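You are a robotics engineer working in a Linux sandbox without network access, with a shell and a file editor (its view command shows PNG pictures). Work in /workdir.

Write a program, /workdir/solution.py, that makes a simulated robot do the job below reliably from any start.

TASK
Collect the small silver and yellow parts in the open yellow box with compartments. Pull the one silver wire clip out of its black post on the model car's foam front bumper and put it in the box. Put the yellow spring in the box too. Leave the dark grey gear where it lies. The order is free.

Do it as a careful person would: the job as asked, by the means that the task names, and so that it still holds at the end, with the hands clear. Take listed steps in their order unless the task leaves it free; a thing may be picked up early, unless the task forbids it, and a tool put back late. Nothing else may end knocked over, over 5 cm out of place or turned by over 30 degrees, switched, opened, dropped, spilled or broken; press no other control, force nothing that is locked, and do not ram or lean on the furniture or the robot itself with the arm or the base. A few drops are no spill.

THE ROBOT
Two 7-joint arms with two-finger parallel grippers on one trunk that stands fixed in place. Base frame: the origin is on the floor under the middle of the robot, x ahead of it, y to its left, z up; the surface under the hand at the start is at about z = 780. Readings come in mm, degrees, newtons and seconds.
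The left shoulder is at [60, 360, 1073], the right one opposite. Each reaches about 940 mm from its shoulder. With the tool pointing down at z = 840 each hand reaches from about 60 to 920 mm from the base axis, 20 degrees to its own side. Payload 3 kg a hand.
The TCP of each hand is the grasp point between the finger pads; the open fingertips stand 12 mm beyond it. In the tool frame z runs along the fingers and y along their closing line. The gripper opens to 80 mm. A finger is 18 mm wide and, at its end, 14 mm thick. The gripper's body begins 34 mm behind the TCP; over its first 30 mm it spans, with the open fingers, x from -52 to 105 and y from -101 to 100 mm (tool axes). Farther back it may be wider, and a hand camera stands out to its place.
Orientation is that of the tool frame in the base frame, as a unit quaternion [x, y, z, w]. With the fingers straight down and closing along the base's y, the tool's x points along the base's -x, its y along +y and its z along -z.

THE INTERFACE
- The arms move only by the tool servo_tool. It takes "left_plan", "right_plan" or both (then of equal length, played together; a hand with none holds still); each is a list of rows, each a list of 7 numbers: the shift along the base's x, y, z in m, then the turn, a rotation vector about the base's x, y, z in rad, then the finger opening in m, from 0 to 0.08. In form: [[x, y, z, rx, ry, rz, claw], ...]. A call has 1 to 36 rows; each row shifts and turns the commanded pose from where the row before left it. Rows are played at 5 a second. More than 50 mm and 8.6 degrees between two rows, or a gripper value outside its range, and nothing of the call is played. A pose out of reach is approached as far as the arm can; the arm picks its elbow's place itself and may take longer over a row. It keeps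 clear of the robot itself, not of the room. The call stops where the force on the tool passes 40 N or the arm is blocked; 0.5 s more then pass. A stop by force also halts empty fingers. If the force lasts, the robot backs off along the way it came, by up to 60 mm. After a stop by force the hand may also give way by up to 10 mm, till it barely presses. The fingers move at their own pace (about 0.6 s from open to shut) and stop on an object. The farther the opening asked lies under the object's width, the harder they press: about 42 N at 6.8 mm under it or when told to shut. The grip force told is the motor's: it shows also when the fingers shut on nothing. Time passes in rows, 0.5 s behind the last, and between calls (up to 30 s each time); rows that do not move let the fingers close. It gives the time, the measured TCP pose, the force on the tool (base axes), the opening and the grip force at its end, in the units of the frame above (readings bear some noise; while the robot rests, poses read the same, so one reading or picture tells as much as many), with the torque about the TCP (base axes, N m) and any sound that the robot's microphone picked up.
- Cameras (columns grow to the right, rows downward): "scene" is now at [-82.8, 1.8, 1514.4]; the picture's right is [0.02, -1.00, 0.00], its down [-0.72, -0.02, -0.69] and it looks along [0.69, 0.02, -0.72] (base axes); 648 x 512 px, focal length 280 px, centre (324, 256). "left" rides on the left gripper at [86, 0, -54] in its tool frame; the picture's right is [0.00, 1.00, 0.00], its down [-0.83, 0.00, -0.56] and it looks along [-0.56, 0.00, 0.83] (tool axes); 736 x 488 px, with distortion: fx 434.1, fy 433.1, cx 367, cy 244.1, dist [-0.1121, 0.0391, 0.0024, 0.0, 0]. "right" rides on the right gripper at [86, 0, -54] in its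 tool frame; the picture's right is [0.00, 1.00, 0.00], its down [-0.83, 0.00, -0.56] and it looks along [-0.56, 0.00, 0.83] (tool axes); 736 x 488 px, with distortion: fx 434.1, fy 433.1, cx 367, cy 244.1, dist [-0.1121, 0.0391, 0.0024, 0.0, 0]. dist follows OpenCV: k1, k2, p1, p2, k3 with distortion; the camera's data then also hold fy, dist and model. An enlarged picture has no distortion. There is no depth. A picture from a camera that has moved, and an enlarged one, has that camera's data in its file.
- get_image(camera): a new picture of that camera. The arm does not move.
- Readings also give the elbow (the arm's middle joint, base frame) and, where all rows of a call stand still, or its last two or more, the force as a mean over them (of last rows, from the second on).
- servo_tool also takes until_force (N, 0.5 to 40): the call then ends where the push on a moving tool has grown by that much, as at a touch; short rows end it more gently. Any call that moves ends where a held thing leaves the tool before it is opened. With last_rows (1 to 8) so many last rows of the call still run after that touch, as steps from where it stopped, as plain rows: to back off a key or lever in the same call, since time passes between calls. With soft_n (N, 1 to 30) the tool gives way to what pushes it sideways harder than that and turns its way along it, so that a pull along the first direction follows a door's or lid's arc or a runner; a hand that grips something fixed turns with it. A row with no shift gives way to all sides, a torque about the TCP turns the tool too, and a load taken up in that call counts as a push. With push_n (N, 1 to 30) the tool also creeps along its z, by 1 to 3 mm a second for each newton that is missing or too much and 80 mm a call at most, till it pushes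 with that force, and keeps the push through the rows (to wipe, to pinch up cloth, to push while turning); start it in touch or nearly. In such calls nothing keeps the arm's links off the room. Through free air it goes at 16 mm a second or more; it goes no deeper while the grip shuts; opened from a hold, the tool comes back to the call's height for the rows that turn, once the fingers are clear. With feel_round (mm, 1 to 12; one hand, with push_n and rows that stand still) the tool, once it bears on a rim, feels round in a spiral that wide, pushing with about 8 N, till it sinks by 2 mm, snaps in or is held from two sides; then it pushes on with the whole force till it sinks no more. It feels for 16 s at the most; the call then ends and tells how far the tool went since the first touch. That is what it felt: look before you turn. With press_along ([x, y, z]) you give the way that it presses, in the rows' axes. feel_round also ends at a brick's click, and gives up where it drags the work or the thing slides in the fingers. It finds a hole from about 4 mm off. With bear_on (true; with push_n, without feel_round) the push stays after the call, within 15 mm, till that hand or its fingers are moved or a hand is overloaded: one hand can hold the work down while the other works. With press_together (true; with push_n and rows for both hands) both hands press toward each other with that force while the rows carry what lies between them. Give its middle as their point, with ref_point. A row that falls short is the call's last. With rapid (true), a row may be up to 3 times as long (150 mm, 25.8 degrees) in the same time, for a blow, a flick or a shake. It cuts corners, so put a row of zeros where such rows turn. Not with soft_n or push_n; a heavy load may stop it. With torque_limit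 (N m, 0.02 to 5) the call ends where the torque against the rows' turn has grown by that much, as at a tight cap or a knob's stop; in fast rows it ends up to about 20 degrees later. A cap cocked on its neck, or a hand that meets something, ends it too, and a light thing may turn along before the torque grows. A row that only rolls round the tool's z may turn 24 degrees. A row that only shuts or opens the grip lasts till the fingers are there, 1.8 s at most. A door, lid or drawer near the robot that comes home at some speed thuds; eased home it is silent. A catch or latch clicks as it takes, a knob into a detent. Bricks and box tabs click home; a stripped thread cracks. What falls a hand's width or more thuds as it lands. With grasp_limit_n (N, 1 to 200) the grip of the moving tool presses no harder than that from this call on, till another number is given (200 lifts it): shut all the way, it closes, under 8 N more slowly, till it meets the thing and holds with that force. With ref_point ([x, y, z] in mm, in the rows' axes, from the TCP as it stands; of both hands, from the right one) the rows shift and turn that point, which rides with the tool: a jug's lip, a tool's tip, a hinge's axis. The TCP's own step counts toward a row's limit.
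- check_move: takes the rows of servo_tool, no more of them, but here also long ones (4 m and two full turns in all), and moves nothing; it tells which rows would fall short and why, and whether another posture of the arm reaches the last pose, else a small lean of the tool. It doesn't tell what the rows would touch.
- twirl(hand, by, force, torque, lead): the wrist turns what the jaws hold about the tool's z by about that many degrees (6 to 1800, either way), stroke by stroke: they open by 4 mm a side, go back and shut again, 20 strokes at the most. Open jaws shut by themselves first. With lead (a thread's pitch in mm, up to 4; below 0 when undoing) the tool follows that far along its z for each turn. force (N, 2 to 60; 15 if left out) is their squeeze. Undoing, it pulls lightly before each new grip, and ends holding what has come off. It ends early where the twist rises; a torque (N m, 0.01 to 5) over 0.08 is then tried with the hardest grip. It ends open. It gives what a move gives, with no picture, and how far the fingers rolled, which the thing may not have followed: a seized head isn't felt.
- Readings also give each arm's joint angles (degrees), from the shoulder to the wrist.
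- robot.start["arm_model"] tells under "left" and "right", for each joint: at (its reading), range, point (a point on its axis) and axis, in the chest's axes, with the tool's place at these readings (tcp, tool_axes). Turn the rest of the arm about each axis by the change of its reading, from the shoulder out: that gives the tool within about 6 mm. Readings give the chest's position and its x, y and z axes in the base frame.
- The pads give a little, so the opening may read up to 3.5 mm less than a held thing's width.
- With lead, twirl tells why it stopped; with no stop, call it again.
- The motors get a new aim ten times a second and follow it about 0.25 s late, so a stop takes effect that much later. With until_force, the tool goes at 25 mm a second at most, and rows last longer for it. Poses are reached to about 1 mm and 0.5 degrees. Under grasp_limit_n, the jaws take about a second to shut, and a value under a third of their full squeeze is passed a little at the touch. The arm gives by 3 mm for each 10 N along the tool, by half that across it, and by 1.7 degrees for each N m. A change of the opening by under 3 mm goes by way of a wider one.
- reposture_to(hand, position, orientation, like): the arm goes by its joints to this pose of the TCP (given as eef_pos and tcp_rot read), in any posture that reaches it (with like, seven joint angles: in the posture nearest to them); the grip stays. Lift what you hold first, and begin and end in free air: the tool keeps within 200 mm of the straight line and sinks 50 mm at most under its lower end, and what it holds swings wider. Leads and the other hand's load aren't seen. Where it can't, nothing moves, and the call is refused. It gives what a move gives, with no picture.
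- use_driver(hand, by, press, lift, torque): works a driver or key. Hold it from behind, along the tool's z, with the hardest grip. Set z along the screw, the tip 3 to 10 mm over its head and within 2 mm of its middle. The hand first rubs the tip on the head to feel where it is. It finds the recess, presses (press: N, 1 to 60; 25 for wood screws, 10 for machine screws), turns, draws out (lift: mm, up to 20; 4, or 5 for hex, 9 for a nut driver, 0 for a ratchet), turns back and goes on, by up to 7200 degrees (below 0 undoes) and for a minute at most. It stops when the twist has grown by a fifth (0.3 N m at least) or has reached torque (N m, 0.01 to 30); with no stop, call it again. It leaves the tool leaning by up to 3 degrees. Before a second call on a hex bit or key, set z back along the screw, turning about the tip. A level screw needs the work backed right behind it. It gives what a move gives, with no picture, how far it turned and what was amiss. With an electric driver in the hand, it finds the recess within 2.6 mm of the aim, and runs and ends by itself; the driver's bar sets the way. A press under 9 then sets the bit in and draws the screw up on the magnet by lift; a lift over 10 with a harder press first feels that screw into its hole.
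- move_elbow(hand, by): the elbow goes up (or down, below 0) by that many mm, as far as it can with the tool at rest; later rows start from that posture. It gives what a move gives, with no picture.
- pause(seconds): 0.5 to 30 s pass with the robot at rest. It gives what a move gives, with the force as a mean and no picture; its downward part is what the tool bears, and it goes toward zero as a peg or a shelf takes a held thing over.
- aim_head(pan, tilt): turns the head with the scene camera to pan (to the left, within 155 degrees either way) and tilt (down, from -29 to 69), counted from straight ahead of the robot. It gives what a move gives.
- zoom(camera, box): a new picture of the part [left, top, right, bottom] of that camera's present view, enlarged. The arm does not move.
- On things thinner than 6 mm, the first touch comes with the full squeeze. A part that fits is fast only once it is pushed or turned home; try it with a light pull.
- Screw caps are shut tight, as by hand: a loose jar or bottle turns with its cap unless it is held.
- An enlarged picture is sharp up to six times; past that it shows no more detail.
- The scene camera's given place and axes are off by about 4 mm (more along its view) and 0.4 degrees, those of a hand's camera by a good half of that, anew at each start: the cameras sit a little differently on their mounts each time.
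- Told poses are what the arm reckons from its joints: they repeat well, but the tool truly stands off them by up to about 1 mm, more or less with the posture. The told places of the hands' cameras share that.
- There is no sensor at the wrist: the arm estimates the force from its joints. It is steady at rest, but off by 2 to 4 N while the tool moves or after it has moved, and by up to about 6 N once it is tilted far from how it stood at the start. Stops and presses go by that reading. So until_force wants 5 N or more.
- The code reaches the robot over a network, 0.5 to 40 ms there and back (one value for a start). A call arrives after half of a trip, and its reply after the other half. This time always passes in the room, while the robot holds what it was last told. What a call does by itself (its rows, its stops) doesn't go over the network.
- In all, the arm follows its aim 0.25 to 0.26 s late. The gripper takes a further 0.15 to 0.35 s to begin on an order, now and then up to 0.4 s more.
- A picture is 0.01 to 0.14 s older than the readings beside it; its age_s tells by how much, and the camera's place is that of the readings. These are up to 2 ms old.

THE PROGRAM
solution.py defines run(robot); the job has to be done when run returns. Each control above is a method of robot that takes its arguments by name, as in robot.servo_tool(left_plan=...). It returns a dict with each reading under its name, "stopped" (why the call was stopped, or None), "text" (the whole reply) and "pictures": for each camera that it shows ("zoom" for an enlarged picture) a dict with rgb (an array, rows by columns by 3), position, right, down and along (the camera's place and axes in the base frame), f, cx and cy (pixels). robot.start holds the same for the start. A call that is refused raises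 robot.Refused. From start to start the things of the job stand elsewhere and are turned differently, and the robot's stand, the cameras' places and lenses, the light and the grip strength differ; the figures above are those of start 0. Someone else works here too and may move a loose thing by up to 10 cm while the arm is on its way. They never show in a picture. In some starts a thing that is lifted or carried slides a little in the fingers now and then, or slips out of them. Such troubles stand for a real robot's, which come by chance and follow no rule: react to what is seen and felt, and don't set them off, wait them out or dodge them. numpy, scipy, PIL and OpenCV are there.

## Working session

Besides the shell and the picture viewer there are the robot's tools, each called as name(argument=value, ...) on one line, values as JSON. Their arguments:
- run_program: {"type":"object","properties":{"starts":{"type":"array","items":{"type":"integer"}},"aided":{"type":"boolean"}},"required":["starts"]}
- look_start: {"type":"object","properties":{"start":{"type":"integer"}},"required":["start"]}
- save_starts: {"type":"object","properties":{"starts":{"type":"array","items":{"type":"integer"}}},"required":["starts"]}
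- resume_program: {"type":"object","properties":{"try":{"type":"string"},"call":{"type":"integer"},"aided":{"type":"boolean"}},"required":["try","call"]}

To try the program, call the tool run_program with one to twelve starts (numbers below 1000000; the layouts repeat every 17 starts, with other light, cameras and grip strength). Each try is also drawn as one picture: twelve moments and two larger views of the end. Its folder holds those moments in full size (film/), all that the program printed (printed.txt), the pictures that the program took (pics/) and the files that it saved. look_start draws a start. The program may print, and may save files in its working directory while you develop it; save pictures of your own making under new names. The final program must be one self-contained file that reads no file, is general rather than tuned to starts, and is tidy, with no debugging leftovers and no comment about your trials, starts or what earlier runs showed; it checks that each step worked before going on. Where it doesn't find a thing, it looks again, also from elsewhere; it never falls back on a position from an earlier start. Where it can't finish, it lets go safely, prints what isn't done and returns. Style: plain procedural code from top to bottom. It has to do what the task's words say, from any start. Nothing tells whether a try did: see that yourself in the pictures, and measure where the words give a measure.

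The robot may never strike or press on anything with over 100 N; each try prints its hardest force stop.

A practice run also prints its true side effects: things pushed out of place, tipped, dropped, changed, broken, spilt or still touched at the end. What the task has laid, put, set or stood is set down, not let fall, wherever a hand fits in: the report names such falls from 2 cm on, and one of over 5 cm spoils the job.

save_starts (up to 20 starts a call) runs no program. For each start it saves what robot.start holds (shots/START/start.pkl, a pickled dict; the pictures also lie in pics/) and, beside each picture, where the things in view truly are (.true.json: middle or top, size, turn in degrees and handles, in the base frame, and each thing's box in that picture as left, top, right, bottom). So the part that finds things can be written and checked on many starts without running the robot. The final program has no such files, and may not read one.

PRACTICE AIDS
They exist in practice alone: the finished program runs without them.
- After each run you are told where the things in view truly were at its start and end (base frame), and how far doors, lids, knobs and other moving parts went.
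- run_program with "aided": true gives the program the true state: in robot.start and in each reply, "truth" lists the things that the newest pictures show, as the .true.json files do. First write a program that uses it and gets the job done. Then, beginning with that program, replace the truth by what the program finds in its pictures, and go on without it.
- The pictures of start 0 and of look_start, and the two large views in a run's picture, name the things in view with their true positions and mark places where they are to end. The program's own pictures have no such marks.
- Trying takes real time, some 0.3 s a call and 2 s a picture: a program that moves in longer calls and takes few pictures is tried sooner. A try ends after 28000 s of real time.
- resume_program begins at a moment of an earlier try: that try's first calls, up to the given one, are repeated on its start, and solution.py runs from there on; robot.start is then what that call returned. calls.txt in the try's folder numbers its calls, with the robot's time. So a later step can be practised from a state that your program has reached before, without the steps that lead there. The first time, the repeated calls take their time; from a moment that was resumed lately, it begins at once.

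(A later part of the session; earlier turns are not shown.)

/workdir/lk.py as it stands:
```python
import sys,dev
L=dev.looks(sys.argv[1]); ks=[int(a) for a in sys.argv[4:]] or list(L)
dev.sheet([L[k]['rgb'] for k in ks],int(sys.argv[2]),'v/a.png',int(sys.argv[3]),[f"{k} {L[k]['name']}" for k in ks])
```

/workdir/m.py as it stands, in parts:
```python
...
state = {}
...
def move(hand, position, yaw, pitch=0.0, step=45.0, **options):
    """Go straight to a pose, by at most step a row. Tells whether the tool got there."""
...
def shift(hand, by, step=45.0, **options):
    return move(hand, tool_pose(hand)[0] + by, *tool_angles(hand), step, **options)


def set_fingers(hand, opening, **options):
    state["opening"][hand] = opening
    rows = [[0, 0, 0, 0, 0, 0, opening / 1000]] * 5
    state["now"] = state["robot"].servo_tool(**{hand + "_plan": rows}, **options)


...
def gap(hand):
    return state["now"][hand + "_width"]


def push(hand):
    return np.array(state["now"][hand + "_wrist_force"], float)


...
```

View /workdir/v/a.png

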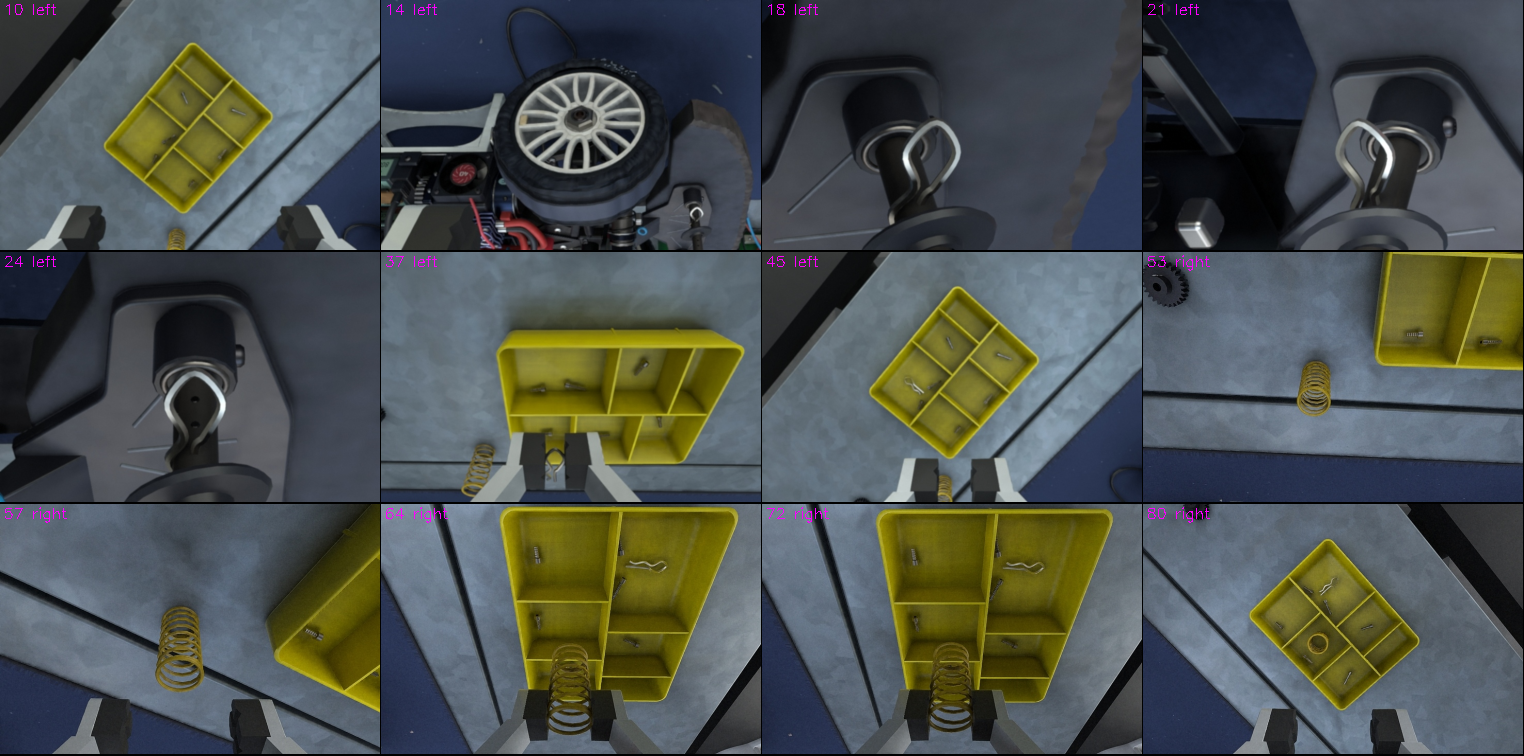

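run_program(starts=[1,4,5,6,7,8,9,10], aided=true)

```text
start 1: the program ran to its end; ended at 85 s after 63 calls; force stops 0; side effects: none; picture: runs/009_start1/film.png
truly, at the start (base frame, mm): front left body pad middle [840.0, 87.0, 922.0], turned to -0.0 degrees (shut -12.0, open 12.0); body clip middle [836.0, 87.0, 912.0], turned -90.0 degrees; parts tray middle [479.0, 201.0, 795.0], turned 88.0 degrees; shock spring middle [570.0, -210.0, 802.0], turned -90.0 degrees; rear left body pad middle [800.0, -384.0, 955.0], turned to -0.0 degrees (shut -12.0, open 12.0); rear left wheel nut middle [750.0, -326.0, 880.0], turned -90.0 degrees; rear left wheel hub middle [762.0, -326.0, 880.0], turned to 0.0 degrees (shut 0.0, open 360.0); rear left wheel middle [772.0, -326.0, 880.0], turned -90.0 degrees; rear left tyre warmer middle [772.0, -326.0, 879.0], turned -90.0 degrees; black battery plug middle [839.0, -154.0, 888.0], turned -90.0 degrees; left battery strap middle [854.0, -215.0, 881.0], turned to -0.0 degrees (shut 0.0, open 100.0); black battery lead middle [886.0, -131.0, 923.0]; battery pack middle [854.0, -220.0, 867.0], turned -90.0 degrees; socket screw middle [491.0, 225.0, 786.0], turned -111.0 degrees; socket screw middle [507.0, 172.0, 786.0], turned 154.0 degrees; socket screw middle [489.0, 257.0, 786.0], turned 103.0 degrees
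truly, at the end (base frame, mm): front left body pad middle [840.0, 87.0, 922.0], turned to -1.5 degrees (shut -12.0, open 12.0); body clip middle [525.0, 263.0, 788.0], turned -69.0 degrees; parts tray middle [479.0, 201.0, 795.0], turned 88.0 degrees; shock spring middle [514.0, -51.0, 790.0], turned 29.0 degrees; microfibre cloth middle [511.0, 729.0, 783.0], its own corners [[334.0, 887.0, 783.0], [355.0, 564.0, 784.0], [677.0, 578.0, 783.0], [657.0, 900.0, 785.0]], 100% lying open; pinion gear middle [510.0, -310.0, 787.0], turned -90.0 degrees; socket screw middle [431.0, 253.0, 786.0], turned 93.0 degrees; socket screw middle [489.0, 257.0, 786.0], turned 103.0 degrees; hex driver middle [750.0, -602.0, 792.0], turned 1.0 degrees; hex driver middle [753.0, -570.0, 792.0], turned -2.0 degrees; hex driver middle [747.0, -634.0, 792.0], turned 4.0 degrees
truly, parts that move: front left body pad turns from -12 (shut) to 12 (open) degrees: -0 at the start, -1.5 to -0 on the way, -1.5 at the end; rear left body pad turns from -12 (shut) to 12 (open) degrees: -0 at the start, -0 to -0 on the way, -0 at the end; rear left wheel hub turns from 0 (shut) to 360 (open) degrees: 0 at the start, 0 to 0 on the way, 0 at the end; left battery strap turns from 0 (shut) to 100 (open) degrees: -0 at the start, -0 to -0 on the way, -0 at the end; motor fan rotor turns from 0 (shut) to 360 (open) degrees: 0 at the start, 0 to 0 on the way, 0 at the end; front left wheel hub turns from 0 (shut) to 360 (open) degrees: -0 at the start, -0 to -0 on the way, -0 at the end; front left steering knuckle turns from -18 (shut) to 18 (open) degrees: 0 at the start, 0 to 0 on the way, 0 at the end; middle body pad turns from -4 (shut) to 44 (open) degrees: -0 at the start, -0 to -0 on the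 way, -0 at the end
The left hand was stopped: stopped in row 7 (left hand): the held thing left the tool; the commanded pose is now the measured one
clip False
The right hand was stopped: stopped in row 13 (right hand): the held thing left the tool; the commanded pose is now the measured one
spring False

start 4: the program ran to its end; ended at 101 s after 68 calls; force stops 0; side effects: none; picture: runs/009_start4/film.png
truly, at the start (base frame, mm): front left body pad middle [790.0, 187.0, 922.0], turned to -0.0 degrees (shut -12.0, open 12.0); body clip middle [786.0, 187.0, 912.0], turned -90.0 degrees; parts tray middle [344.0, -124.0, 795.0], turned -2.0 degrees; shock spring middle [520.0, -110.0, 802.0], turned -90.0 degrees; rear left body pad middle [750.0, -284.0, 955.0], turned to -0.0 degrees (shut -12.0, open 12.0); rear left wheel nut middle [700.0, -226.0, 880.0], turned -90.0 degrees; rear left wheel hub middle [712.0, -226.0, 880.0], turned to 0.0 degrees (shut 0.0, open 360.0); rear left wheel middle [722.0, -226.0, 880.0], turned -90.0 degrees; rear left tyre warmer middle [721.0, -226.0, 879.0], turned -90.0 degrees; left battery strap middle [803.0, -115.0, 881.0], turned to -0.0 degrees (shut 0.0, open 100.0); battery pack middle [803.0, -120.0, 867.0], turned -90.0 degrees; black battery plug middle [788.0, -54.0, 888.0], turned -90.0 degrees; front left wheel nut middle [700.0, 104.0, 880.0], turned -90.0 degrees; black battery lead middle [836.0, -31.0, 923.0]; front left wheel hub middle [712.0, 104.0, 880.0], turned to -0.0 degrees (shut 0.0, open 360.0); front left wheel middle [722.0, 104.0, 880.0], turned -90.0 degrees
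truly, at the end (base frame, mm): front left body pad middle [790.0, 187.0, 922.0], turned to 0.2 degrees (shut -12.0, open 12.0); body clip middle [273.0, -100.0, 785.0], turned 170.0 degrees; parts tray middle [344.0, -124.0, 795.0], turned -2.0 degrees; shock spring middle [344.0, -100.0, 806.0], turned -32.0 degrees; hex driver middle [697.0, -534.0, 792.0], turned 4.0 degrees; hex driver middle [700.0, -502.0, 792.0], turned 1.0 degrees; wheel wrench middle [660.0, -610.0, 793.0], turned -6.0 degrees; microfibre cloth middle [461.0, 829.0, 783.0], its own corners [[284.0, 987.0, 783.0], [305.0, 664.0, 784.0], [628.0, 678.0, 783.0], [607.0, 1000.0, 785.0]], 100% lying open; hex driver middle [703.0, -470.0, 792.0], turned -2.0 degrees; sponge middle [710.0, 510.0, 796.0]
truly, parts that move: front left body pad turns from -12 (shut) to 12 (open) degrees: -0 at the start, -0 to 0.3 on the way, 0.2 at the end; rear left body pad turns from -12 (shut) to 12 (open) degrees: -0 at the start, -0 to -0 on the way, -0 at the end; rear left wheel hub turns from 0 (shut) to 360 (open) degrees: 0 at the start, 0 to 0 on the way, 0 at the end; left battery strap turns from 0 (shut) to 100 (open) degrees: -0 at the start, -0 to -0 on the way, -0 at the end; front left wheel hub turns from 0 (shut) to 360 (open) degrees: -0 at the start, -0 to -0 on the way, -0 at the end; motor fan rotor turns from 0 (shut) to 360 (open) degrees: 0 at the start, 0 to 0 on the way, 0 at the end; front left steering knuckle turns from -18 (shut) to 18 (open) degrees: 0 at the start, 0 to 0 on the way, 0 at the end; middle body pad turns from -4 (shut) to 44 (open) degrees: -0 at the start, -0 to -0 on the way, -0 at the end
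The left hand was stopped: stopped in row 18 (left hand): the held thing left the tool; the commanded pose is now the measured one
clip False
The right hand was stopped: stopped in row 9 (right hand): the force on the tool changed by as much as was asked; the commanded pose now lies on the row's line, as far along as the tool got
spring True

start 5: the program ran to its end; ended at 114 s after 74 calls; force stops 0; side effects: none; picture: runs/009_start5/film.png
truly, at the start (base frame, mm): front left body pad middle [790.0, 137.0, 922.0], turned to -0.0 degrees (shut -12.0, open 12.0); body clip middle [786.0, 137.0, 912.0], turned -90.0 degrees; parts tray middle [342.0, -80.0, 795.0], turned -154.0 degrees; shock spring middle [520.0, -160.0, 802.0], turned -90.0 degrees; rear left wheel nut middle [700.0, -276.0, 880.0], turned -90.0 degrees; rear left wheel hub middle [711.0, -276.0, 880.0], turned to 0.0 degrees (shut 0.0, open 360.0); rear left wheel middle [722.0, -276.0, 880.0], turned -90.0 degrees; rear left tyre warmer middle [721.0, -276.0, 879.0], turned -90.0 degrees; black battery plug middle [788.0, -104.0, 888.0], turned -90.0 degrees; left battery strap middle [803.0, -165.0, 881.0], turned to -0.0 degrees (shut 0.0, open 100.0); battery pack middle [803.0, -170.0, 867.0], turned -90.0 degrees; motor fan rotor middle [779.0, -50.0, 876.0], turned to 0.0 degrees (shut 0.0, open 360.0); black battery lead middle [836.0, -81.0, 923.0]; leaf crumb middle [715.0, -246.0, 784.0], turned -112.0 degrees; pinion gear middle [460.0, -260.0, 787.0], turned -90.0 degrees; leaf crumb middle [721.0, -287.0, 784.0], turned -112.0 degrees
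truly, at the end (base frame, mm): front left body pad middle [790.0, 137.0, 922.0], turned to 0.4 degrees (shut -12.0, open 12.0); body clip middle [352.0, -107.0, 785.0], turned 116.0 degrees; parts tray middle [342.0, -80.0, 795.0], turned -154.0 degrees; shock spring middle [283.0, -72.0, 806.0], turned -4.0 degrees; microfibre cloth middle [461.0, 779.0, 783.0], its own corners [[284.0, 937.0, 783.0], [305.0, 614.0, 784.0], [628.0, 628.0, 783.0], [607.0, 950.0, 785.0]], 100% lying open; hex driver middle [697.0, -584.0, 792.0], turned 4.0 degrees; hex driver middle [700.0, -552.0, 792.0], turned 1.0 degrees; hex driver middle [703.0, -520.0, 792.0], turned -2.0 degrees; wheel wrench middle [660.0, -660.0, 793.0], turned -6.0 degrees; pinion gear middle [460.0, -260.0, 787.0], turned -90.0 degrees; sponge middle [710.0, 460.0, 796.0]
truly, parts that move: front left body pad turns from -12 (shut) to 12 (open) degrees: -0 at the start, -0 to 0.4 on the way, 0.4 at the end; rear left wheel hub turns from 0 (shut) to 360 (open) degrees: 0 at the start, 0 to 0 on the way, 0 at the end; left battery strap turns from 0 (shut) to 100 (open) degrees: -0 at the start, -0 to -0 on the way, -0 at the end; motor fan rotor turns from 0 (shut) to 360 (open) degrees: 0 at the start, 0 to 0 on the way, 0 at the end; front left wheel hub turns from 0 (shut) to 360 (open) degrees: -0 at the start, -0 to -0 on the way, -0 at the end; front left steering knuckle turns from -18 (shut) to 18 (open) degrees: 0 at the start, 0 to 0 on the way, 0 at the end; front right body pad turns from -12 (shut) to 12 (open) degrees: -0 at the start, -0 to -0 on the way, -0 at the end; car power button slides from 0 (shut) to 2 (open) mm: -0 at the start, -0 to -0 on the way, -0 at the end
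clip True
The right hand was stopped: stopped in row 9 (right hand): the force on the tool changed by as much as was asked; the commanded pose now lies on the row's line, as far along as the tool got
spring True

start 6: the program ran to its end; ended at 107 s after 74 calls; force stops 0; side effects: none; picture: runs/009_start6/film.png
truly, at the start (base frame, mm): front left body pad middle [790.0, 87.0, 922.0], turned to -0.0 degrees (shut -12.0, open 12.0); body clip middle [786.0, 87.0, 912.0], turned -90.0 degrees; parts tray middle [343.0, -147.0, 795.0], turned 38.0 degrees; shock spring middle [520.0, -210.0, 802.0], turned -90.0 degrees; rear left body pad middle [750.0, -384.0, 955.0], turned to -0.0 degrees (shut -12.0, open 12.0); rear left wheel nut middle [700.0, -326.0, 880.0], turned -90.0 degrees; rear left wheel hub middle [712.0, -326.0, 880.0], turned to 0.0 degrees (shut 0.0, open 360.0); rear left wheel middle [722.0, -326.0, 880.0], turned -90.0 degrees; rear left tyre warmer middle [722.0, -326.0, 879.0], turned -90.0 degrees; black battery plug middle [789.0, -154.0, 888.0], turned -90.0 degrees; left battery strap middle [804.0, -215.0, 881.0], turned to -0.0 degrees (shut 0.0, open 100.0); battery pack middle [804.0, -220.0, 867.0], turned -90.0 degrees; black battery lead middle [836.0, -131.0, 923.0]; motor fan rotor middle [779.0, -100.0, 876.0], turned to 0.0 degrees (shut 0.0, open 360.0); front left wheel nut middle [700.0, 4.0, 880.0], turned -90.0 degrees; front left wheel hub middle [712.0, 4.0, 880.0], turned to -0.0 degrees (shut 0.0, open 360.0)
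truly, at the end (base frame, mm): front left body pad middle [790.0, 87.0, 922.0], turned to 0.7 degrees (shut -12.0, open 12.0); body clip middle [400.0, -150.0, 785.0], turned -140.0 degrees; parts tray middle [343.0, -147.0, 795.0], turned 38.0 degrees; shock spring middle [323.0, -130.0, 806.0], turned -82.0 degrees; microfibre cloth middle [461.0, 729.0, 783.0], its own corners [[284.0, 887.0, 783.0], [305.0, 564.0, 784.0], [627.0, 578.0, 783.0], [607.0, 900.0, 785.0]], 100% lying open; pinion gear middle [460.0, -310.0, 787.0], turned -90.0 degrees; hex driver middle [703.0, -570.0, 792.0], turned -2.0 degrees; hex driver middle [700.0, -602.0, 792.0], turned 1.0 degrees; hex driver middle [697.0, -634.0, 792.0], turned 4.0 degrees; wheel wrench middle [660.0, -710.0, 793.0], turned -6.0 degrees; rear left wheel nut middle [700.0, -326.0, 880.0], turned -90.0 degrees
truly, parts that move: front left body pad turns from -12 (shut) to 12 (open) degrees: -0 at the start, -0 to 0.7 on the way, 0.7 at the end; rear left body pad turns from -12 (shut) to 12 (open) degrees: -0 at the start, -0 to -0 on the way, -0 at the end; rear left wheel hub turns from 0 (shut) to 360 (open) degrees: 0 at the start, 0 to 0 on the way, 0 at the end; left battery strap turns from 0 (shut) to 100 (open) degrees: -0 at the start, -0 to -0 on the way, -0 at the end; motor fan rotor turns from 0 (shut) to 360 (open) degrees: 0 at the start, 0 to 0 on the way, 0 at the end; front left wheel hub turns from 0 (shut) to 360 (open) degrees: -0 at the start, -0 to -0 on the way, -0 at the end; front left steering knuckle turns from -18 (shut) to 18 (open) degrees: 0 at the start, 0 to 0 on the way, 0 at the end; middle body pad turns from -4 (shut) to 44 (open) degrees: -0 at the start, -0 to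 -0 on the way, -0 at the end
clip True
The right hand was stopped: stopped in row 9 (right hand): the force on the tool changed by as much as was asked; the commanded pose now lies on the row's line, as far along as the tool got
spring True

start 7: the program ran to its end; ended at 109 s after 74 calls; force stops 0; side effects: none; picture: runs/009_start7/film.png
truly, at the start (base frame, mm): front left body pad middle [790.0, 137.0, 922.0], turned to -0.0 degrees (shut -12.0, open 12.0); body clip middle [786.0, 137.0, 912.0], turned -90.0 degrees; parts tray middle [471.0, 72.0, 795.0], turned -14.0 degrees; shock spring middle [520.0, -160.0, 802.0], turned -90.0 degrees; rear left body pad middle [750.0, -334.0, 955.0], turned to -0.0 degrees (shut -12.0, open 12.0); rear left wheel nut middle [700.0, -276.0, 880.0], turned -90.0 degrees; rear left wheel hub middle [711.0, -276.0, 880.0], turned to 0.0 degrees (shut 0.0, open 360.0); rear left wheel middle [722.0, -276.0, 880.0], turned -90.0 degrees; rear left tyre warmer middle [721.0, -276.0, 879.0], turned -90.0 degrees; black battery plug middle [788.0, -104.0, 888.0], turned -90.0 degrees; left battery strap middle [803.0, -165.0, 881.0], turned to -0.0 degrees (shut 0.0, open 100.0); black battery lead middle [836.0, -81.0, 923.0]; battery pack middle [803.0, -170.0, 867.0], turned -90.0 degrees; motor fan rotor middle [779.0, -50.0, 876.0], turned to 0.0 degrees (shut 0.0, open 360.0); red battery lead middle [875.0, -93.0, 911.0]; red battery plug middle [868.0, -104.0, 888.0], turned -90.0 degrees
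truly, at the end (base frame, mm): front left body pad middle [790.0, 137.0, 922.0], turned to -2.0 degrees (shut -12.0, open 12.0); body clip middle [499.0, 28.0, 785.0], turned 168.0 degrees; parts tray middle [471.0, 72.0, 795.0], turned -14.0 degrees; shock spring middle [476.0, 99.0, 806.0], turned -43.0 degrees; microfibre cloth middle [461.0, 779.0, 783.0], its own corners [[284.0, 937.0, 783.0], [305.0, 614.0, 784.0], [628.0, 628.0, 783.0], [607.0, 950.0, 785.0]], 100% lying open; hex driver middle [697.0, -584.0, 792.0], turned 4.0 degrees; hex driver middle [700.0, -552.0, 792.0], turned 1.0 degrees; hex driver middle [703.0, -520.0, 792.0], turned -2.0 degrees; wheel wrench middle [660.0, -660.0, 793.0], turned -6.0 degrees; pinion gear middle [460.0, -260.0, 787.0], turned -90.0 degrees; sponge middle [710.0, 460.0, 796.0]
truly, parts that move: front left body pad turns from -12 (shut) to 12 (open) degrees: -0 at the start, -2 to -0 on the way, -2 at the end; rear left body pad turns from -12 (shut) to 12 (open) degrees: -0 at the start, -0 to -0 on the way, -0 at the end; rear left wheel hub turns from 0 (shut) to 360 (open) degrees: 0 at the start, 0 to 0 on the way, 0 at the end; left battery strap turns from 0 (shut) to 100 (open) degrees: -0 at the start, -0 to -0 on the way, -0 at the end; motor fan rotor turns from 0 (shut) to 360 (open) degrees: 0 at the start, 0 to 0 on the way, 0 at the end; front left wheel hub turns from 0 (shut) to 360 (open) degrees: -0 at the start, -0 to -0 on the way, -0 at the end; front left steering knuckle turns from -18 (shut) to 18 (open) degrees: 0 at the start, 0 to 0 on the way, 0 at the end; middle body pad turns from -4 (shut) to 44 (open) degrees: -0 at the start, -0 to -0 on the way, -0 at the end
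clip True
The right hand was stopped: stopped in row 9 (right hand): the force on the tool changed by as much as was asked; the commanded pose now lies on the row's line, as far along as the tool got
spring True

start 8: the program ran to its end; ended at 108 s after 74 calls; force stops 0; side effects: none; picture: runs/009_start8/film.png
truly, at the start (base frame, mm): front left body pad middle [790.0, 137.0, 922.0], turned to -0.0 degrees (shut -12.0, open 12.0); body clip middle [786.0, 137.0, 912.0], turned -90.0 degrees; parts tray middle [351.0, 63.0, 795.0], turned -159.0 degrees; shock spring middle [520.0, -160.0, 802.0], turned -90.0 degrees; rear left body pad middle [750.0, -334.0, 955.0], turned to -0.0 degrees (shut -12.0, open 12.0); rear left wheel nut middle [700.0, -276.0, 880.0], turned -90.0 degrees; rear left wheel hub middle [711.0, -276.0, 880.0], turned to 0.0 degrees (shut 0.0, open 360.0); rear left wheel middle [722.0, -276.0, 880.0], turned -90.0 degrees; rear left tyre warmer middle [721.0, -276.0, 879.0], turned -90.0 degrees; front left wheel nut middle [700.0, 54.0, 880.0], turned -90.0 degrees; left battery strap middle [803.0, -165.0, 881.0], turned to -0.0 degrees (shut 0.0, open 100.0); front left wheel hub middle [712.0, 54.0, 880.0], turned to -0.0 degrees (shut 0.0, open 360.0); front left wheel middle [722.0, 54.0, 880.0], turned -90.0 degrees; front left tyre warmer middle [722.0, 54.0, 879.0], turned -90.0 degrees; battery pack middle [803.0, -170.0, 867.0], turned -90.0 degrees; front left steering knuckle middle [732.0, 54.0, 882.0], turned to 0.0 degrees (shut -18.0, open 18.0)
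truly, at the end (base frame, mm): front left body pad middle [790.0, 137.0, 922.0], turned to 1.9 degrees (shut -12.0, open 12.0); body clip middle [300.0, 75.0, 785.0], turned -161.0 degrees; parts tray middle [351.0, 63.0, 795.0], turned -159.0 degrees; shock spring middle [360.0, 36.0, 806.0], turned -9.0 degrees; microfibre cloth middle [461.0, 779.0, 783.0], its own corners [[284.0, 937.0, 783.0], [305.0, 614.0, 784.0], [628.0, 628.0, 783.0], [607.0, 950.0, 785.0]], 100% lying open; hex driver middle [697.0, -584.0, 792.0], turned 4.0 degrees; hex driver middle [700.0, -552.0, 792.0], turned 1.0 degrees; hex driver middle [703.0, -520.0, 792.0], turned -2.0 degrees; wheel wrench middle [660.0, -660.0, 793.0], turned -6.0 degrees; pinion gear middle [460.0, -260.0, 787.0], turned -90.0 degrees; sponge middle [710.0, 460.0, 796.0]
truly, parts that move: front left body pad turns from -12 (shut) to 12 (open) degrees: -0 at the start, -0 to 1.9 on the way, 1.9 at the end; rear left body pad turns from -12 (shut) to 12 (open) degrees: -0 at the start, -0 to -0 on the way, -0 at the end; rear left wheel hub turns from 0 (shut) to 360 (open) degrees: 0 at the start, 0 to 0 on the way, 0 at the end; left battery strap turns from 0 (shut) to 100 (open) degrees: -0 at the start, -0 to -0 on the way, -0 at the end; front left wheel hub turns from 0 (shut) to 360 (open) degrees: -0 at the start, -0 to -0 on the way, -0 at the end; front left steering knuckle turns from -18 (shut) to 18 (open) degrees: 0 at the start, 0 to 0 on the way, 0 at the end; motor fan rotor turns from 0 (shut) to 360 (open) degrees: 0 at the start, 0 to 0 on the way, 0 at the end; middle body pad turns from -4 (shut) to 44 (open) degrees: -0 at the start, -0 to -0 on the way, -0 at the end
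clip True
The right hand was stopped: stopped in row 9 (right hand): the force on the tool changed by as much as was asked; the commanded pose now lies on the row's line, as far along as the tool got
spring True

start 9: the program ran to its end; ended at 104 s after 74 calls; force stops 0; side effects: none; picture: runs/009_start9/film.png
truly, at the start (base frame, mm): front left body pad middle [740.0, 187.0, 922.0], turned to -0.0 degrees (shut -12.0, open 12.0); body clip middle [736.0, 187.0, 912.0], turned -90.0 degrees; parts tray middle [389.0, 305.0, 795.0], turned -29.0 degrees; shock spring middle [470.0, -110.0, 802.0], turned -90.0 degrees; socket screw middle [405.0, 284.0, 786.0], turned 132.0 degrees; socket screw middle [457.0, 324.0, 786.0], turned -24.0 degrees; socket screw middle [434.0, 271.0, 786.0], turned -14.0 degrees; socket screw middle [409.0, 355.0, 786.0], turned 153.0 degrees; pinion gear middle [410.0, -210.0, 787.0], turned -90.0 degrees; front left wheel nut middle [650.0, 104.0, 880.0], turned -90.0 degrees; front left wheel hub middle [662.0, 104.0, 880.0], turned to -0.0 degrees (shut 0.0, open 360.0); rear left wheel nut middle [650.0, -226.0, 880.0], turned -90.0 degrees; front left wheel middle [672.0, 104.0, 880.0], turned -90.0 degrees; front left tyre warmer middle [672.0, 104.0, 879.0], turned -90.0 degrees; front left steering knuckle middle [682.0, 104.0, 882.0], turned to 0.0 degrees (shut -18.0, open 18.0); rear left wheel middle [672.0, -226.0, 880.0], turned -90.0 degrees
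truly, at the end (base frame, mm): front left body pad middle [740.0, 187.0, 922.0], turned to -0.1 degrees (shut -12.0, open 12.0); body clip middle [412.0, 253.0, 785.0], turned 153.0 degrees; parts tray middle [389.0, 305.0, 795.0], turned -29.0 degrees; shock spring middle [400.0, 331.0, 806.0], turned -72.0 degrees; socket screw middle [353.0, 362.0, 786.0], turned 82.0 degrees; socket screw middle [409.0, 355.0, 786.0], turned 153.0 degrees; hex driver middle [647.0, -534.0, 792.0], turned 4.0 degrees; hex driver middle [650.0, -502.0, 792.0], turned 1.0 degrees; wheel wrench middle [610.0, -610.0, 793.0], turned -6.0 degrees; hex driver middle [653.0, -470.0, 792.0], turned -2.0 degrees; socket screw middle [457.0, 324.0, 786.0], turned -24.0 degrees; socket screw middle [351.0, 293.0, 786.0], turned 37.0 degrees; microfibre cloth middle [411.0, 829.0, 783.0], its own corners [[234.0, 987.0, 783.0], [255.0, 664.0, 784.0], [577.0, 678.0, 783.0], [557.0, 1000.0, 785.0]], 100% lying open; sponge middle [660.0, 510.0, 796.0]; socket screw middle [405.0, 284.0, 786.0], turned 132.0 degrees; socket screw middle [434.0, 271.0, 786.0], turned -14.0 degrees
truly, parts that move: front left body pad turns from -12 (shut) to 12 (open) degrees: -0 at the start, -0.1 to 0.2 on the way, -0.1 at the end; front left wheel hub turns from 0 (shut) to 360 (open) degrees: -0 at the start, -0 to -0 on the way, -0 at the end; front left steering knuckle turns from -18 (shut) to 18 (open) degrees: 0 at the start, 0 to 0 on the way, 0 at the end; rear left body pad turns from -12 (shut) to 12 (open) degrees: -0 at the start, -0 to -0 on the way, -0 at the end; motor fan rotor turns from 0 (shut) to 360 (open) degrees: 0 at the start, 0 to 0 on the way, 0 at the end; middle body pad turns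 from -4 (shut) to 44 (open) degrees: -0 at the start, -0 to -0 on the way, -0 at the end; car power button slides from 0 (shut) to 2 (open) mm: -0 at the start, -0 to -0 on the way, -0 at the end; front right body pad turns from -12 (shut) to 12 (open) degrees: -0 at the start, -0 to -0 on the way, -0 at the end
clip True
The left hand was stopped: stopped in row 9 (left hand): the force on the tool changed by as much as was asked; the commanded pose now lies on the row's line, as far along as the tool got
spring True

start 10: the program ran to its end; ended at 105 s after 74 calls; force stops 0; side effects: none; picture: runs/009_start10/film.png
truly, at the start (base frame, mm): front left body pad middle [790.0, 87.0, 922.0], turned to -0.0 degrees (shut -12.0, open 12.0); body clip middle [786.0, 87.0, 912.0], turned -90.0 degrees; parts tray middle [391.0, 5.0, 795.0], turned 128.0 degrees; shock spring middle [520.0, -210.0, 802.0], turned -90.0 degrees; rear left wheel nut middle [700.0, -326.0, 880.0], turned -90.0 degrees; rear left wheel hub middle [711.0, -326.0, 880.0], turned to 0.0 degrees (shut 0.0, open 360.0); rear left body pad middle [750.0, -384.0, 955.0], turned to -0.0 degrees (shut -12.0, open 12.0); rear left wheel middle [722.0, -326.0, 880.0], turned -90.0 degrees; rear left tyre warmer middle [721.0, -326.0, 879.0], turned -90.0 degrees; pinion gear middle [460.0, -310.0, 787.0], turned -90.0 degrees; black battery plug middle [788.0, -154.0, 888.0], turned -90.0 degrees; socket screw middle [401.0, -62.0, 786.0], turned -121.0 degrees; left battery strap middle [803.0, -215.0, 881.0], turned to -0.0 degrees (shut 0.0, open 100.0); front left wheel nut middle [700.0, 4.0, 880.0], turned -90.0 degrees; motor fan rotor middle [779.0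, -100.0, 876.0], turned to 0.0 degrees (shut 0.0, open 360.0); battery pack middle [803.0, -220.0, 867.0], turned -90.0 degrees
truly, at the end (base frame, mm): front left body pad middle [790.0, 87.0, 922.0], turned to 0.7 degrees (shut -12.0, open 12.0); body clip middle [394.0, 62.0, 785.0], turned -52.0 degrees; parts tray middle [391.0, 5.0, 795.0], turned 128.0 degrees; shock spring middle [366.0, -14.0, 806.0], turned -83.0 degrees; microfibre cloth middle [461.0, 729.0, 783.0], its own corners [[284.0, 887.0, 783.0], [305.0, 564.0, 784.0], [628.0, 578.0, 783.0], [607.0, 900.0, 785.0]], 100% lying open; pinion gear middle [460.0, -310.0, 787.0], turned -90.0 degrees; hex driver middle [703.0, -570.0, 792.0], turned -2.0 degrees; hex driver middle [700.0, -602.0, 792.0], turned 1.0 degrees; hex driver middle [697.0, -634.0, 792.0], turned 4.0 degrees; wheel wrench middle [660.0, -710.0, 793.0], turned -6.0 degrees; rear left wheel nut middle [700.0, -326.0, 880.0], turned -90.0 degrees
truly, parts that move: front left body pad turns from -12 (shut) to 12 (open) degrees: -0 at the start, -0 to 0.7 on the way, 0.7 at the end; rear left wheel hub turns from 0 (shut) to 360 (open) degrees: 0 at the start, 0 to 0 on the way, 0 at the end; rear left body pad turns from -12 (shut) to 12 (open) degrees: -0 at the start, -0 to -0 on the way, -0 at the end; left battery strap turns from 0 (shut) to 100 (open) degrees: -0 at the start, -0 to -0 on the way, -0 at the end; motor fan rotor turns from 0 (shut) to 360 (open) degrees: 0 at the start, 0 to 0 on the way, -0 at the end; front left wheel hub turns from 0 (shut) to 360 (open) degrees: -0 at the start, -0 to -0 on the way, -0 at the end; front left steering knuckle turns from -18 (shut) to 18 (open) degrees: 0 at the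 start, 0 to 0 on the way, 0 at the end; car power button slides from 0 (shut) to 2 (open) mm: -0 at the start, -0 to -0 on the way, -0 at the end
clip True
The right hand was stopped: stopped in row 9 (right hand): the force on the tool changed by as much as was asked; the commanded pose now lies on the row's line, as far along as the tool got
spring True
```

```bash
cd /workdir && sed -n '/fit_loop/,$p' runs/009_start1/log.txt | cut -c1-420; echo; sed -n '/pull_clip/,/put_in_box/p' runs/009_start4/log.txt | cut -c1-420; cat runs/009_start1/printed.txt | head; tail -5 runs/009_start1/calls.txt | cut -c1-200
```

```text
  fit_loop -> [825.6  86.1 912.3] 0.5s
#25 t30.6 l n1 [812.5, 86.7, 949.4] F [-1.6, 0.6, 4.2] w 24.0 0.0 q7 25.2   
#26 t32.5 l n7 [819.6, 86.1, 917.2] F [-0.3, -0.1, 0.6] w 24.0 0.0 q7 25.2   
#27 t35.2 l n5 [819.5, 85.7, 917.2] F [-1.6, -0.5, 2.7] w 8.6 20.2 q7 25.4   {'body clip': ([836.0, 87.0, 912.0], -89.0, 90, [908.0, 916.0])}
#28 t36.7 l n5 [811.0, 85.4, 917.1] F [1.3, 1.6, 3.1] w 8.6 20.1 q7 25.7  ['heard: pop'] {'body clip': ([827.0, 87.0, 912.0], -89.0, 90, [908.0, 916.0])}
#29 t38.2 l n5 [802.6, 85.5, 917.9] F [0.8, 0.7, 2.3] w 8.6 19.7 q7 26.1   {'body clip': ([819.0, 87.0, 913.0], -89.0, 90, [909.0, 917.0])}
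#30 t39.8 l n5 [794.1, 85.2, 917.3] F [2.8, 2.0, 3.0] w 8.6 19.7 q7 26.6   {'body clip': ([810.0, 87.0, 912.0], -89.0, 90, [908.0, 916.0])}
#31 t41.3 l n5 [785.7, 85.6, 917.6] F [0.7, 1.4, 1.5] w 8.6 20.0 q7 27.3   {'body clip': ([802.0, 87.0, 913.0], -89.0, 90, [909.0, 916.0])}
#32 t42.6 l n4 [770.9, 97.4, 932.2] F [0.4, 0.3, -0.9] w 8.6 19.8 q7 26.7   {'body clip': ([787.0, 99.0, 927.0], -89.0, 90, [923.0, 931.0])}
#33 t44.7 l n8 [605.7, 97.0, 932.6] F [1.8, 1.1, 1.1] w 8.6 20.0 q7 36.2   {'body clip': ([622.0, 98.0, 927.0], -89.0, 90, [924.0, 931.0])}
  pull_clip -> True 28.3s
  plan_spot -> (array([500.3, 242.4, 802. ]), np.float64(-2.399651886809721)) 1.4s
#35 t47.2 l n7 [503.3, 237.0, 881.0] F [-0.5, 0.3, 3.2] w 0.0 22.1 q7 13.5 stopped in row 7 (left hand): the held thing left the tool; the commanded pose is now the measured one  {'body clip': ([525.0, 263.0, 788.0], -69.0, 112, [779.0, 797.0])}
  put_in_box -> None 4.8s
#37 t49.1 l n7 [516.8, 186.3, 984.0] F [-1.2, 0.9, 0.8] w 0.0 0.0 q7 1.0   
  look left 39
  find_box -> [477.7 200.1  87.6] 0.5s
  look_into_box -> pic 7.7s
#40 t51.8 l n1 [516.5, 185.9, 1000.1] F [-2.3, -0.1, -0.2] w 0.0 0.1 q7 1.0   
#41 t55.1 l n14 [380.1, 560.7, 1080.6] F [-0.2, -1.7, 1.4] w 0.0 0.0 q7 -22.4   
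  look scene 42
  find_box -> [477.8 208.   87.3] 0.2s
  springs_on_bench -> [(np.float64(0.85), array([ 570.3, -206.7])), (np.float64(0.5959595959595959), array([1324.1, -974.3,   90.8]))] 0.7s
  look scene 43
  springs_on_bench -> [(np.float64(0.9916666666666667), array([ 569.8, -207.4]))] 0.3s
#44 t57.8 r n5 [380.2, -560.2, 1080.1] F [-1.4, -1.7, 0.2] w 40.0 0.0 q7 -23.0   
#45 t61.3 r n15 [569.5, -207.3, 930.5] F [-1.0, -0.6, 0.2] w 40.0 0.0 q7 0.5   
  look right 47
  springs_on_bench -> [(np.float64(0.9916666666666667), array([ 569.2, -210. ]))] 0.3s
#48 t63.5 r n2 [569.6, -210.2, 879.2] F [-0.8, -1.0, 1.1] w 40.0 0.0 q7 2.0   
#49 t64.2 r n1 [568.6, -209.7, 856.1] F [-1.4, -0.4, 2.2] w 40.0 0.1 q7 2.5   
  look right 51
  springs_on_bench -> [(np.float64(1.0), array([ 569.5, -209.9]))] 0.3s
#52 t67.4 r n7 [569.7, -209.8, 822.9] F [-1.6, -1.3, 0.5] w 40.0 0.1 q7 2.3   
#53 t70.1 r n5 [569.7, -209.8, 822.9] F [-2.0, -0.9, 0.4] w 22.4 13.3 q7 2.3   {'shock spring': ([570.0, -210.0, 803.0], -90.0, 0, [780.0, 825.0])}
#54 t71.6 r n5 [569.1, -209.6, 879.7] F [-1.0, -0.3, -0.5] w 22.4 13.3 q7 1.5   {'shock spring': ([570.0, -210.0, 859.0], -90.0, 0, [837.0, 882.0])}
  pick_spring -> [ 569.5 -209.9] 25.2s
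  plan_spot -> (array([451.7, 200.7, 826. ]), np.float64(87.60204678364425)) 0.5s
#56 t74.8 r n15 [467.8, 147.5, 879.8] F [-0.6, 0.7, 0.3] w 0.0 1.8 q7 -17.1 stopped in row 13 (right hand): the held thing left the tool; the commanded pose is now the measured one  {'shock spring': ([514.0, -51.0, 790.0], 29.0, 90, [780.0, 800.0])}
  put_in_box -> None 5.6s
  check right hand would fall short: row 5, 6 (row 5: the arm is stretched; short by 9.0 mm and 2.0 degrees; no clear posture reaches the last pose from here; it does with the tool turned by [24.0, -18.0, 0.0] degrees about the base axes)
#59 t76.6 r n6 [495.2, 220.4, 995.1] F [-2.2, -1.1, 0.3] w 0.0 1.0 q7 4.4   
  look right 61
  find_box -> [478.4 200.8  87.8] 0.3s
  look_into_box -> pic 7.4s
#62 t79.2 r n1 [496.1, 220.4, 999.7] F [-1.5, -0.9, -0.2] w 0.0 1.4 q7 4.3   
#63 t85.2 r n27 [379.9, -560.4, 1080.1] F [-1.6, 0.6, -0.2] w 0.0 0.9 q7 -21.1   
END {'front left body pad': ([840.0, 87.0, 922.0], None, None, None), 'body clip': ([525.0, 263.0, 788.0], -69.0, 112, [779.0, 797.0]), 'parts tray': ([479.0, 201.0, 795.0], 88.0, 0, [780.0, 811.0]), 'shock spring': ([514.0, -51.0, 790.0], 29.0, 90, [780.0, 800.0]), 'pinion gear': ([510.0, -310.0, 787.0], -90.0, 0, [780.0, 795.0]), 'model race car': ([897.0, -146.0, 949.0], -90.0, 0, [853.0, 1046.0])}

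  pull_clip -> True 31.7s
  plan_spot -> (array([ 386.2, -146. ,  802. ]), np.float64(-92.3211618319171)) 1.4s
#35 t52.9 l n19 [397.9, -124.0, 882.8] F [-0.2, -1.4, 1.3] w 0.0 0.6 q7 -18.3 stopped in row 18 (left hand): the held thing left the tool; the commanded pose is now the measured one  {'body clip': ([273.0, -100.0, 785.0], 170.0, 81, [777.0, 792.0])}
  put_in_box -> None 9.4s
The left hand was stopped: stopped in row 7 (left hand): the held thing left the tool; the commanded pose is now the measured one
clip False
The right hand was stopped: stopped in row 13 (right hand): the held thing left the tool; the commanded pose is now the measured one
spring False
59 76.6 s servo_tool
60 77.6 s pause
61 77.7 s zoom
62 79.2 s servo_tool
63 85.2 s servo_tool
```

```bash
cd /workdir && cat > slide.py <<'E'
import re,sys,glob,ast,numpy as np
for f in sorted(glob.glob(sys.argv[1]+'/log.txt')):
    out={'body clip':[],'shock spring':[]}; 
    for l in open(f):
        m=re.match(r'#(\d+) t([\d.]+) (\w) n\d+ (\[.*?\]) F .*? w ([\d.]+) ([\d.]+)',l)
        if not m or '{' not in l: continue
        T=ast.literal_eval(l[l.index('{'):]); p=np.array(ast.literal_eval(m[4]))
        for k in out:
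            if k in T and float(m[6])>3:
                d=np.array(T[k][0])-p; out[k].append(f"{np.hypot(*d[:2]):.0f}/{d[2]:.0f}/{T[k][2]}/{m[5]}")
    print(f.split('/')[1],' '.join(out['body clip'][-4:]),' || ',' '.join(out['shock spring']))
E
python3 slide.py 'runs/00[89]_*'; grep -c "find_box -> None" runs/00[89]*/log.txt | tr '\n' ' '; grep -h plan_spot runs/00[89]*/log.txt | awk '{print $(NF-2)}' | tr '\n' ' '; python3 lk.py runs/009_start1 3 500 39 42 61; cp v/a.png v/b.png; ls runs/009_start4/*.pkl | tr '\n' ' '
```

```text
008_start0 16/-6/89/8.6 15/-9/77/8.6 15/-9/77/8.6 15/-9/77/8.6  ||  0/-20/0/20.3 0/-20/0/20.3 1/-21/1/20.3 10/-20/28/20.3 1/-22/0/20.3 0/-22/1/20.3 0/-21/0/20.3
008_start2 16/-5/89/8.8 15/-8/77/8.8 14/-9/77/8.8 14/-9/77/8.8  ||  1/-20/0/20.2 1/-21/0/20.2 1/-21/1/20.2 0/-20/0/20.2 1/-20/0/20.2
008_start3 16/-5/91/8.6 14/-8/79/8.6 13/-9/79/8.6 14/-8/79/8.6  ||  2/-20/1/20.3 2/-21/1/20.3 3/-21/1/20.3 3/-20/1/20.3 2/-20/1/20.3
009_start1 16/-5/90/8.6 16/-5/90/8.6 16/-6/90/8.6 34/-93/112/0.0  ||  0/-20/0/22.4 1/-21/0/22.4
009_start10 16/-6/91/8.9 14/-8/79/8.9 15/-9/79/8.9 14/-9/79/8.9  ||  1/-21/1/20.4 1/-21/1/20.4 1/-21/1/20.4 0/-21/1/20.4 1/-20/0/20.4
009_start4 16/-6/91/8.6 17/-5/91/8.6 17/-4/91/8.6 16/-5/91/8.6  ||  1/-20/0/20.2 1/-20/0/20.2 1/-20/0/20.2 1/-21/0/20.2 0/-20/0/20.2
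009_start5 16/-6/90/9.0 15/-8/78/9.0 15/-9/78/9.0 14/-9/78/9.0  ||  1/-20/0/20.4 0/-21/0/20.4 1/-20/0/20.4 1/-21/0/20.4 0/-20/0/20.4
009_start6 15/-4/89/8.6 14/-8/77/8.6 15/-7/77/8.6 14/-8/77/8.6  ||  1/-20/0/22.1 1/-21/0/22.1 1/-21/0/22.1 1/-21/0/22.1 1/-19/0/20.5
009_start7 16/-5/90/9.0 15/-8/77/9.0 15/-9/77/9.0 15/-9/78/9.0  ||  0/-21/0/20.1 1/-21/0/20.1 1/-22/0/20.1 0/-21/1/20.1 0/-21/0/20.1
009_start8 16/-5/89/9.2 15/-8/77/9.2 15/-8/77/9.2 15/-8/77/9.2  ||  2/-20/2/20.3 2/-20/2/20.3 1/-22/2/20.2 1/-22/2/20.2 0/-24/1/20.2
009_start9 17/-5/91/8.8 14/-8/79/8.8 14/-9/79/8.8 14/-8/79/8.8  ||  3/-20/0/22.8 2/-20/0/22.8 3/-20/0/22.8 2/-20/0/22.8 2/-19/0/22.6
runs/008_start0/log.txt:1 runs/008_start2/log.txt:0 runs/008_start3/log.txt:0 runs/009_start1/log.txt:0 runs/009_start10/log.txt:0 runs/009_start4/log.txt:0 runs/009_start5/log.txt:0 runs/009_start6/log.txt:0 runs/009_start7/log.txt:0 runs/009_start8/log.txt:0 runs/009_start9/log.txt:0 ]), ]), ]), ]), ]), ]), ]), ]), ]), ]), ]), ]), ]), ]), ]), ]), ]), ]), ]), ]), ]), ]), ]), runs/009_start4/look005.pkl runs/009_start4/look006.pkl runs/009_start4/look010.pkl runs/009_start4/look014.pkl runs/009_start4/look018.pkl runs/009_start4/look021.pkl runs/009_start4/look024.pkl runs/009_start4/look039.pkl runs/009_start4/look042.pkl runs/009_start4/look043.pkl runs/009_start4/look047.pkl runs/009_start4/look051.pkl runs/009_start4/look058.pkl runs/009_start4/look066.pkl 
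```

View /workdir/v/b.png

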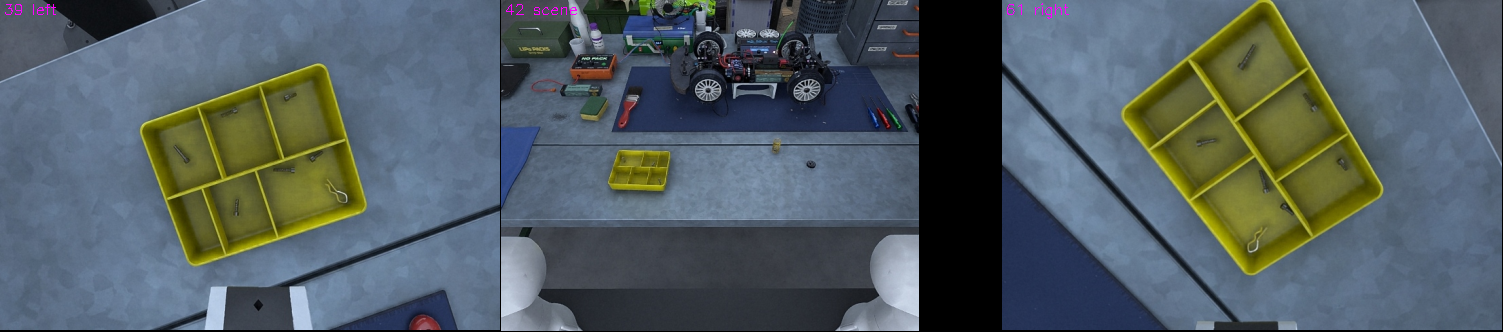

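```bash
cd /workdir && sed -n '22,36p' runs/009_start4/log.txt | cut -c1-150; sed -n '24,36p' runs/009_start4/calls.txt | tr '\n' ';'
cat > e_sq.py <<'E'

def tr(name='body clip'):
    return [(t['centre'], t.get('yaw'), t.get('tilt')) for t in state['now'].get('truth', []) if t['name']==name]
def run(robot):
    state.update(robot=robot, now=robot.start, yaw={'left':0,'right':0}, opening={'left':24,'right':80}, car=None)
    hand='left'
    set_fingers(hand, 0, grasp_limit_n=LIM)
    def rep(s): print(s, state['now']['clock'], state['now']['left_eef_pos'], gap(hand), state['now']['left_grasp_force'], push(hand), tr())
    rep('grip')
    for _ in range(4):
        shift(hand, np.array([-8.5, 0, 0]), 3)
    rep('pull')
    shift(hand, np.array([-15, 12, 15]), 10)
    shift(hand, np.array([-165, 0, 0]), 35); rep('out')
    move(hand, np.array([386.2,-146,880]), -92.3); rep('box')
    state['now']=robot.pause(seconds=1); rep('end')
E
(cat m.py; echo "LIM=5"; cat e_sq.py) > solution.py
```

```text
#22 t31.9 l n3 [759.5, 187.5, 954.4] F [1.5, -0.6, 1.2] w 24.1 0.0 q7 21.5   
  look left 24
  fit_loop -> [776.3 187.2 912.4] 1.2s
#25 t34.2 l n1 [763.3, 187.2, 949.3] F [1.0, 0.3, 1.4] w 24.1 0.1 q7 20.9   
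#26 t36.2 l n7 [769.9, 187.0, 917.4] F [1.3, -0.3, 2.0] w 24.1 0.0 q7 21.7   
#27 t38.9 l n5 [769.8, 187.1, 917.4] F [0.4, -0.5, 1.9] w 8.6 16.8 q7 21.8   {'body clip': ([786.0, 187.0, 912.0], -91.0, 90, [909.0, 916.0]), 'model 
#28 t40.4 l n5 [761.8, 187.3, 916.9] F [0.1, -0.3, 0.5] w 8.6 17.0 q7 22.1  ['heard: pop'] {'body clip': ([778.0, 187.0, 912.0], -91.0, 90, [908.0, 91
#29 t42.0 l n5 [753.7, 186.7, 917.4] F [1.3, -0.7, -0.3] w 8.6 17.0 q7 22.8   {'body clip': ([770.0, 186.0, 913.0], -91.0, 91, [909.0, 917.0])}
#30 t43.5 l n5 [744.6, 187.4, 917.5] F [2.7, -1.1, 1.1] w 8.6 16.6 q7 22.7   {'body clip': ([761.0, 187.0, 912.0], -91.0, 91, [908.0, 916.0])}
#31 t45.0 l n5 [736.5, 187.4, 917.4] F [1.3, 0.6, 0.4] w 8.6 16.7 q7 23.0   {'body clip': ([753.0, 187.0, 912.0], -91.0, 91, [908.0, 916.0])}
#32 t46.4 l n4 [721.4, 198.7, 932.4] F [1.3, -1.7, 1.5] w 8.6 17.2 q7 22.0   {'body clip': ([738.0, 198.0, 928.0], -91.0, 91, [924.0, 931.0])}
#33 t48.5 l n8 [555.7, 199.3, 931.8] F [2.0, -0.2, 2.9] w 8.6 17.3 q7 27.8   {'body clip': ([572.0, 199.0, 927.0], -91.0, 91, [923.0, 931.0])}
  pull_clip -> True 31.7s
  plan_spot -> (array([ 386.2, -146. ,  802. ]), np.float64(-92.3211618319171)) 1.4s
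#35 t52.9 l n19 [397.9, -124.0, 882.8] F [-0.2, -1.4, 1.3] w 0.0 0.6 q7 -18.3 stopped in row 18 (left hand): the held thing left the tool; the command
24 33.0 s zoom;25 34.2 s servo_tool;26 36.2 s servo_tool;27 38.9 s servo_tool;28 40.4 s servo_tool;29 42.0 s servo_tool;30 43.5 s servo_tool;31 45.0 s servo_tool;32 46.4 s servo_tool;33 48.5 s servo_tool;34 48.8 s check_move;35 52.9 s servo_tool;36 52.9 s check_move;
```

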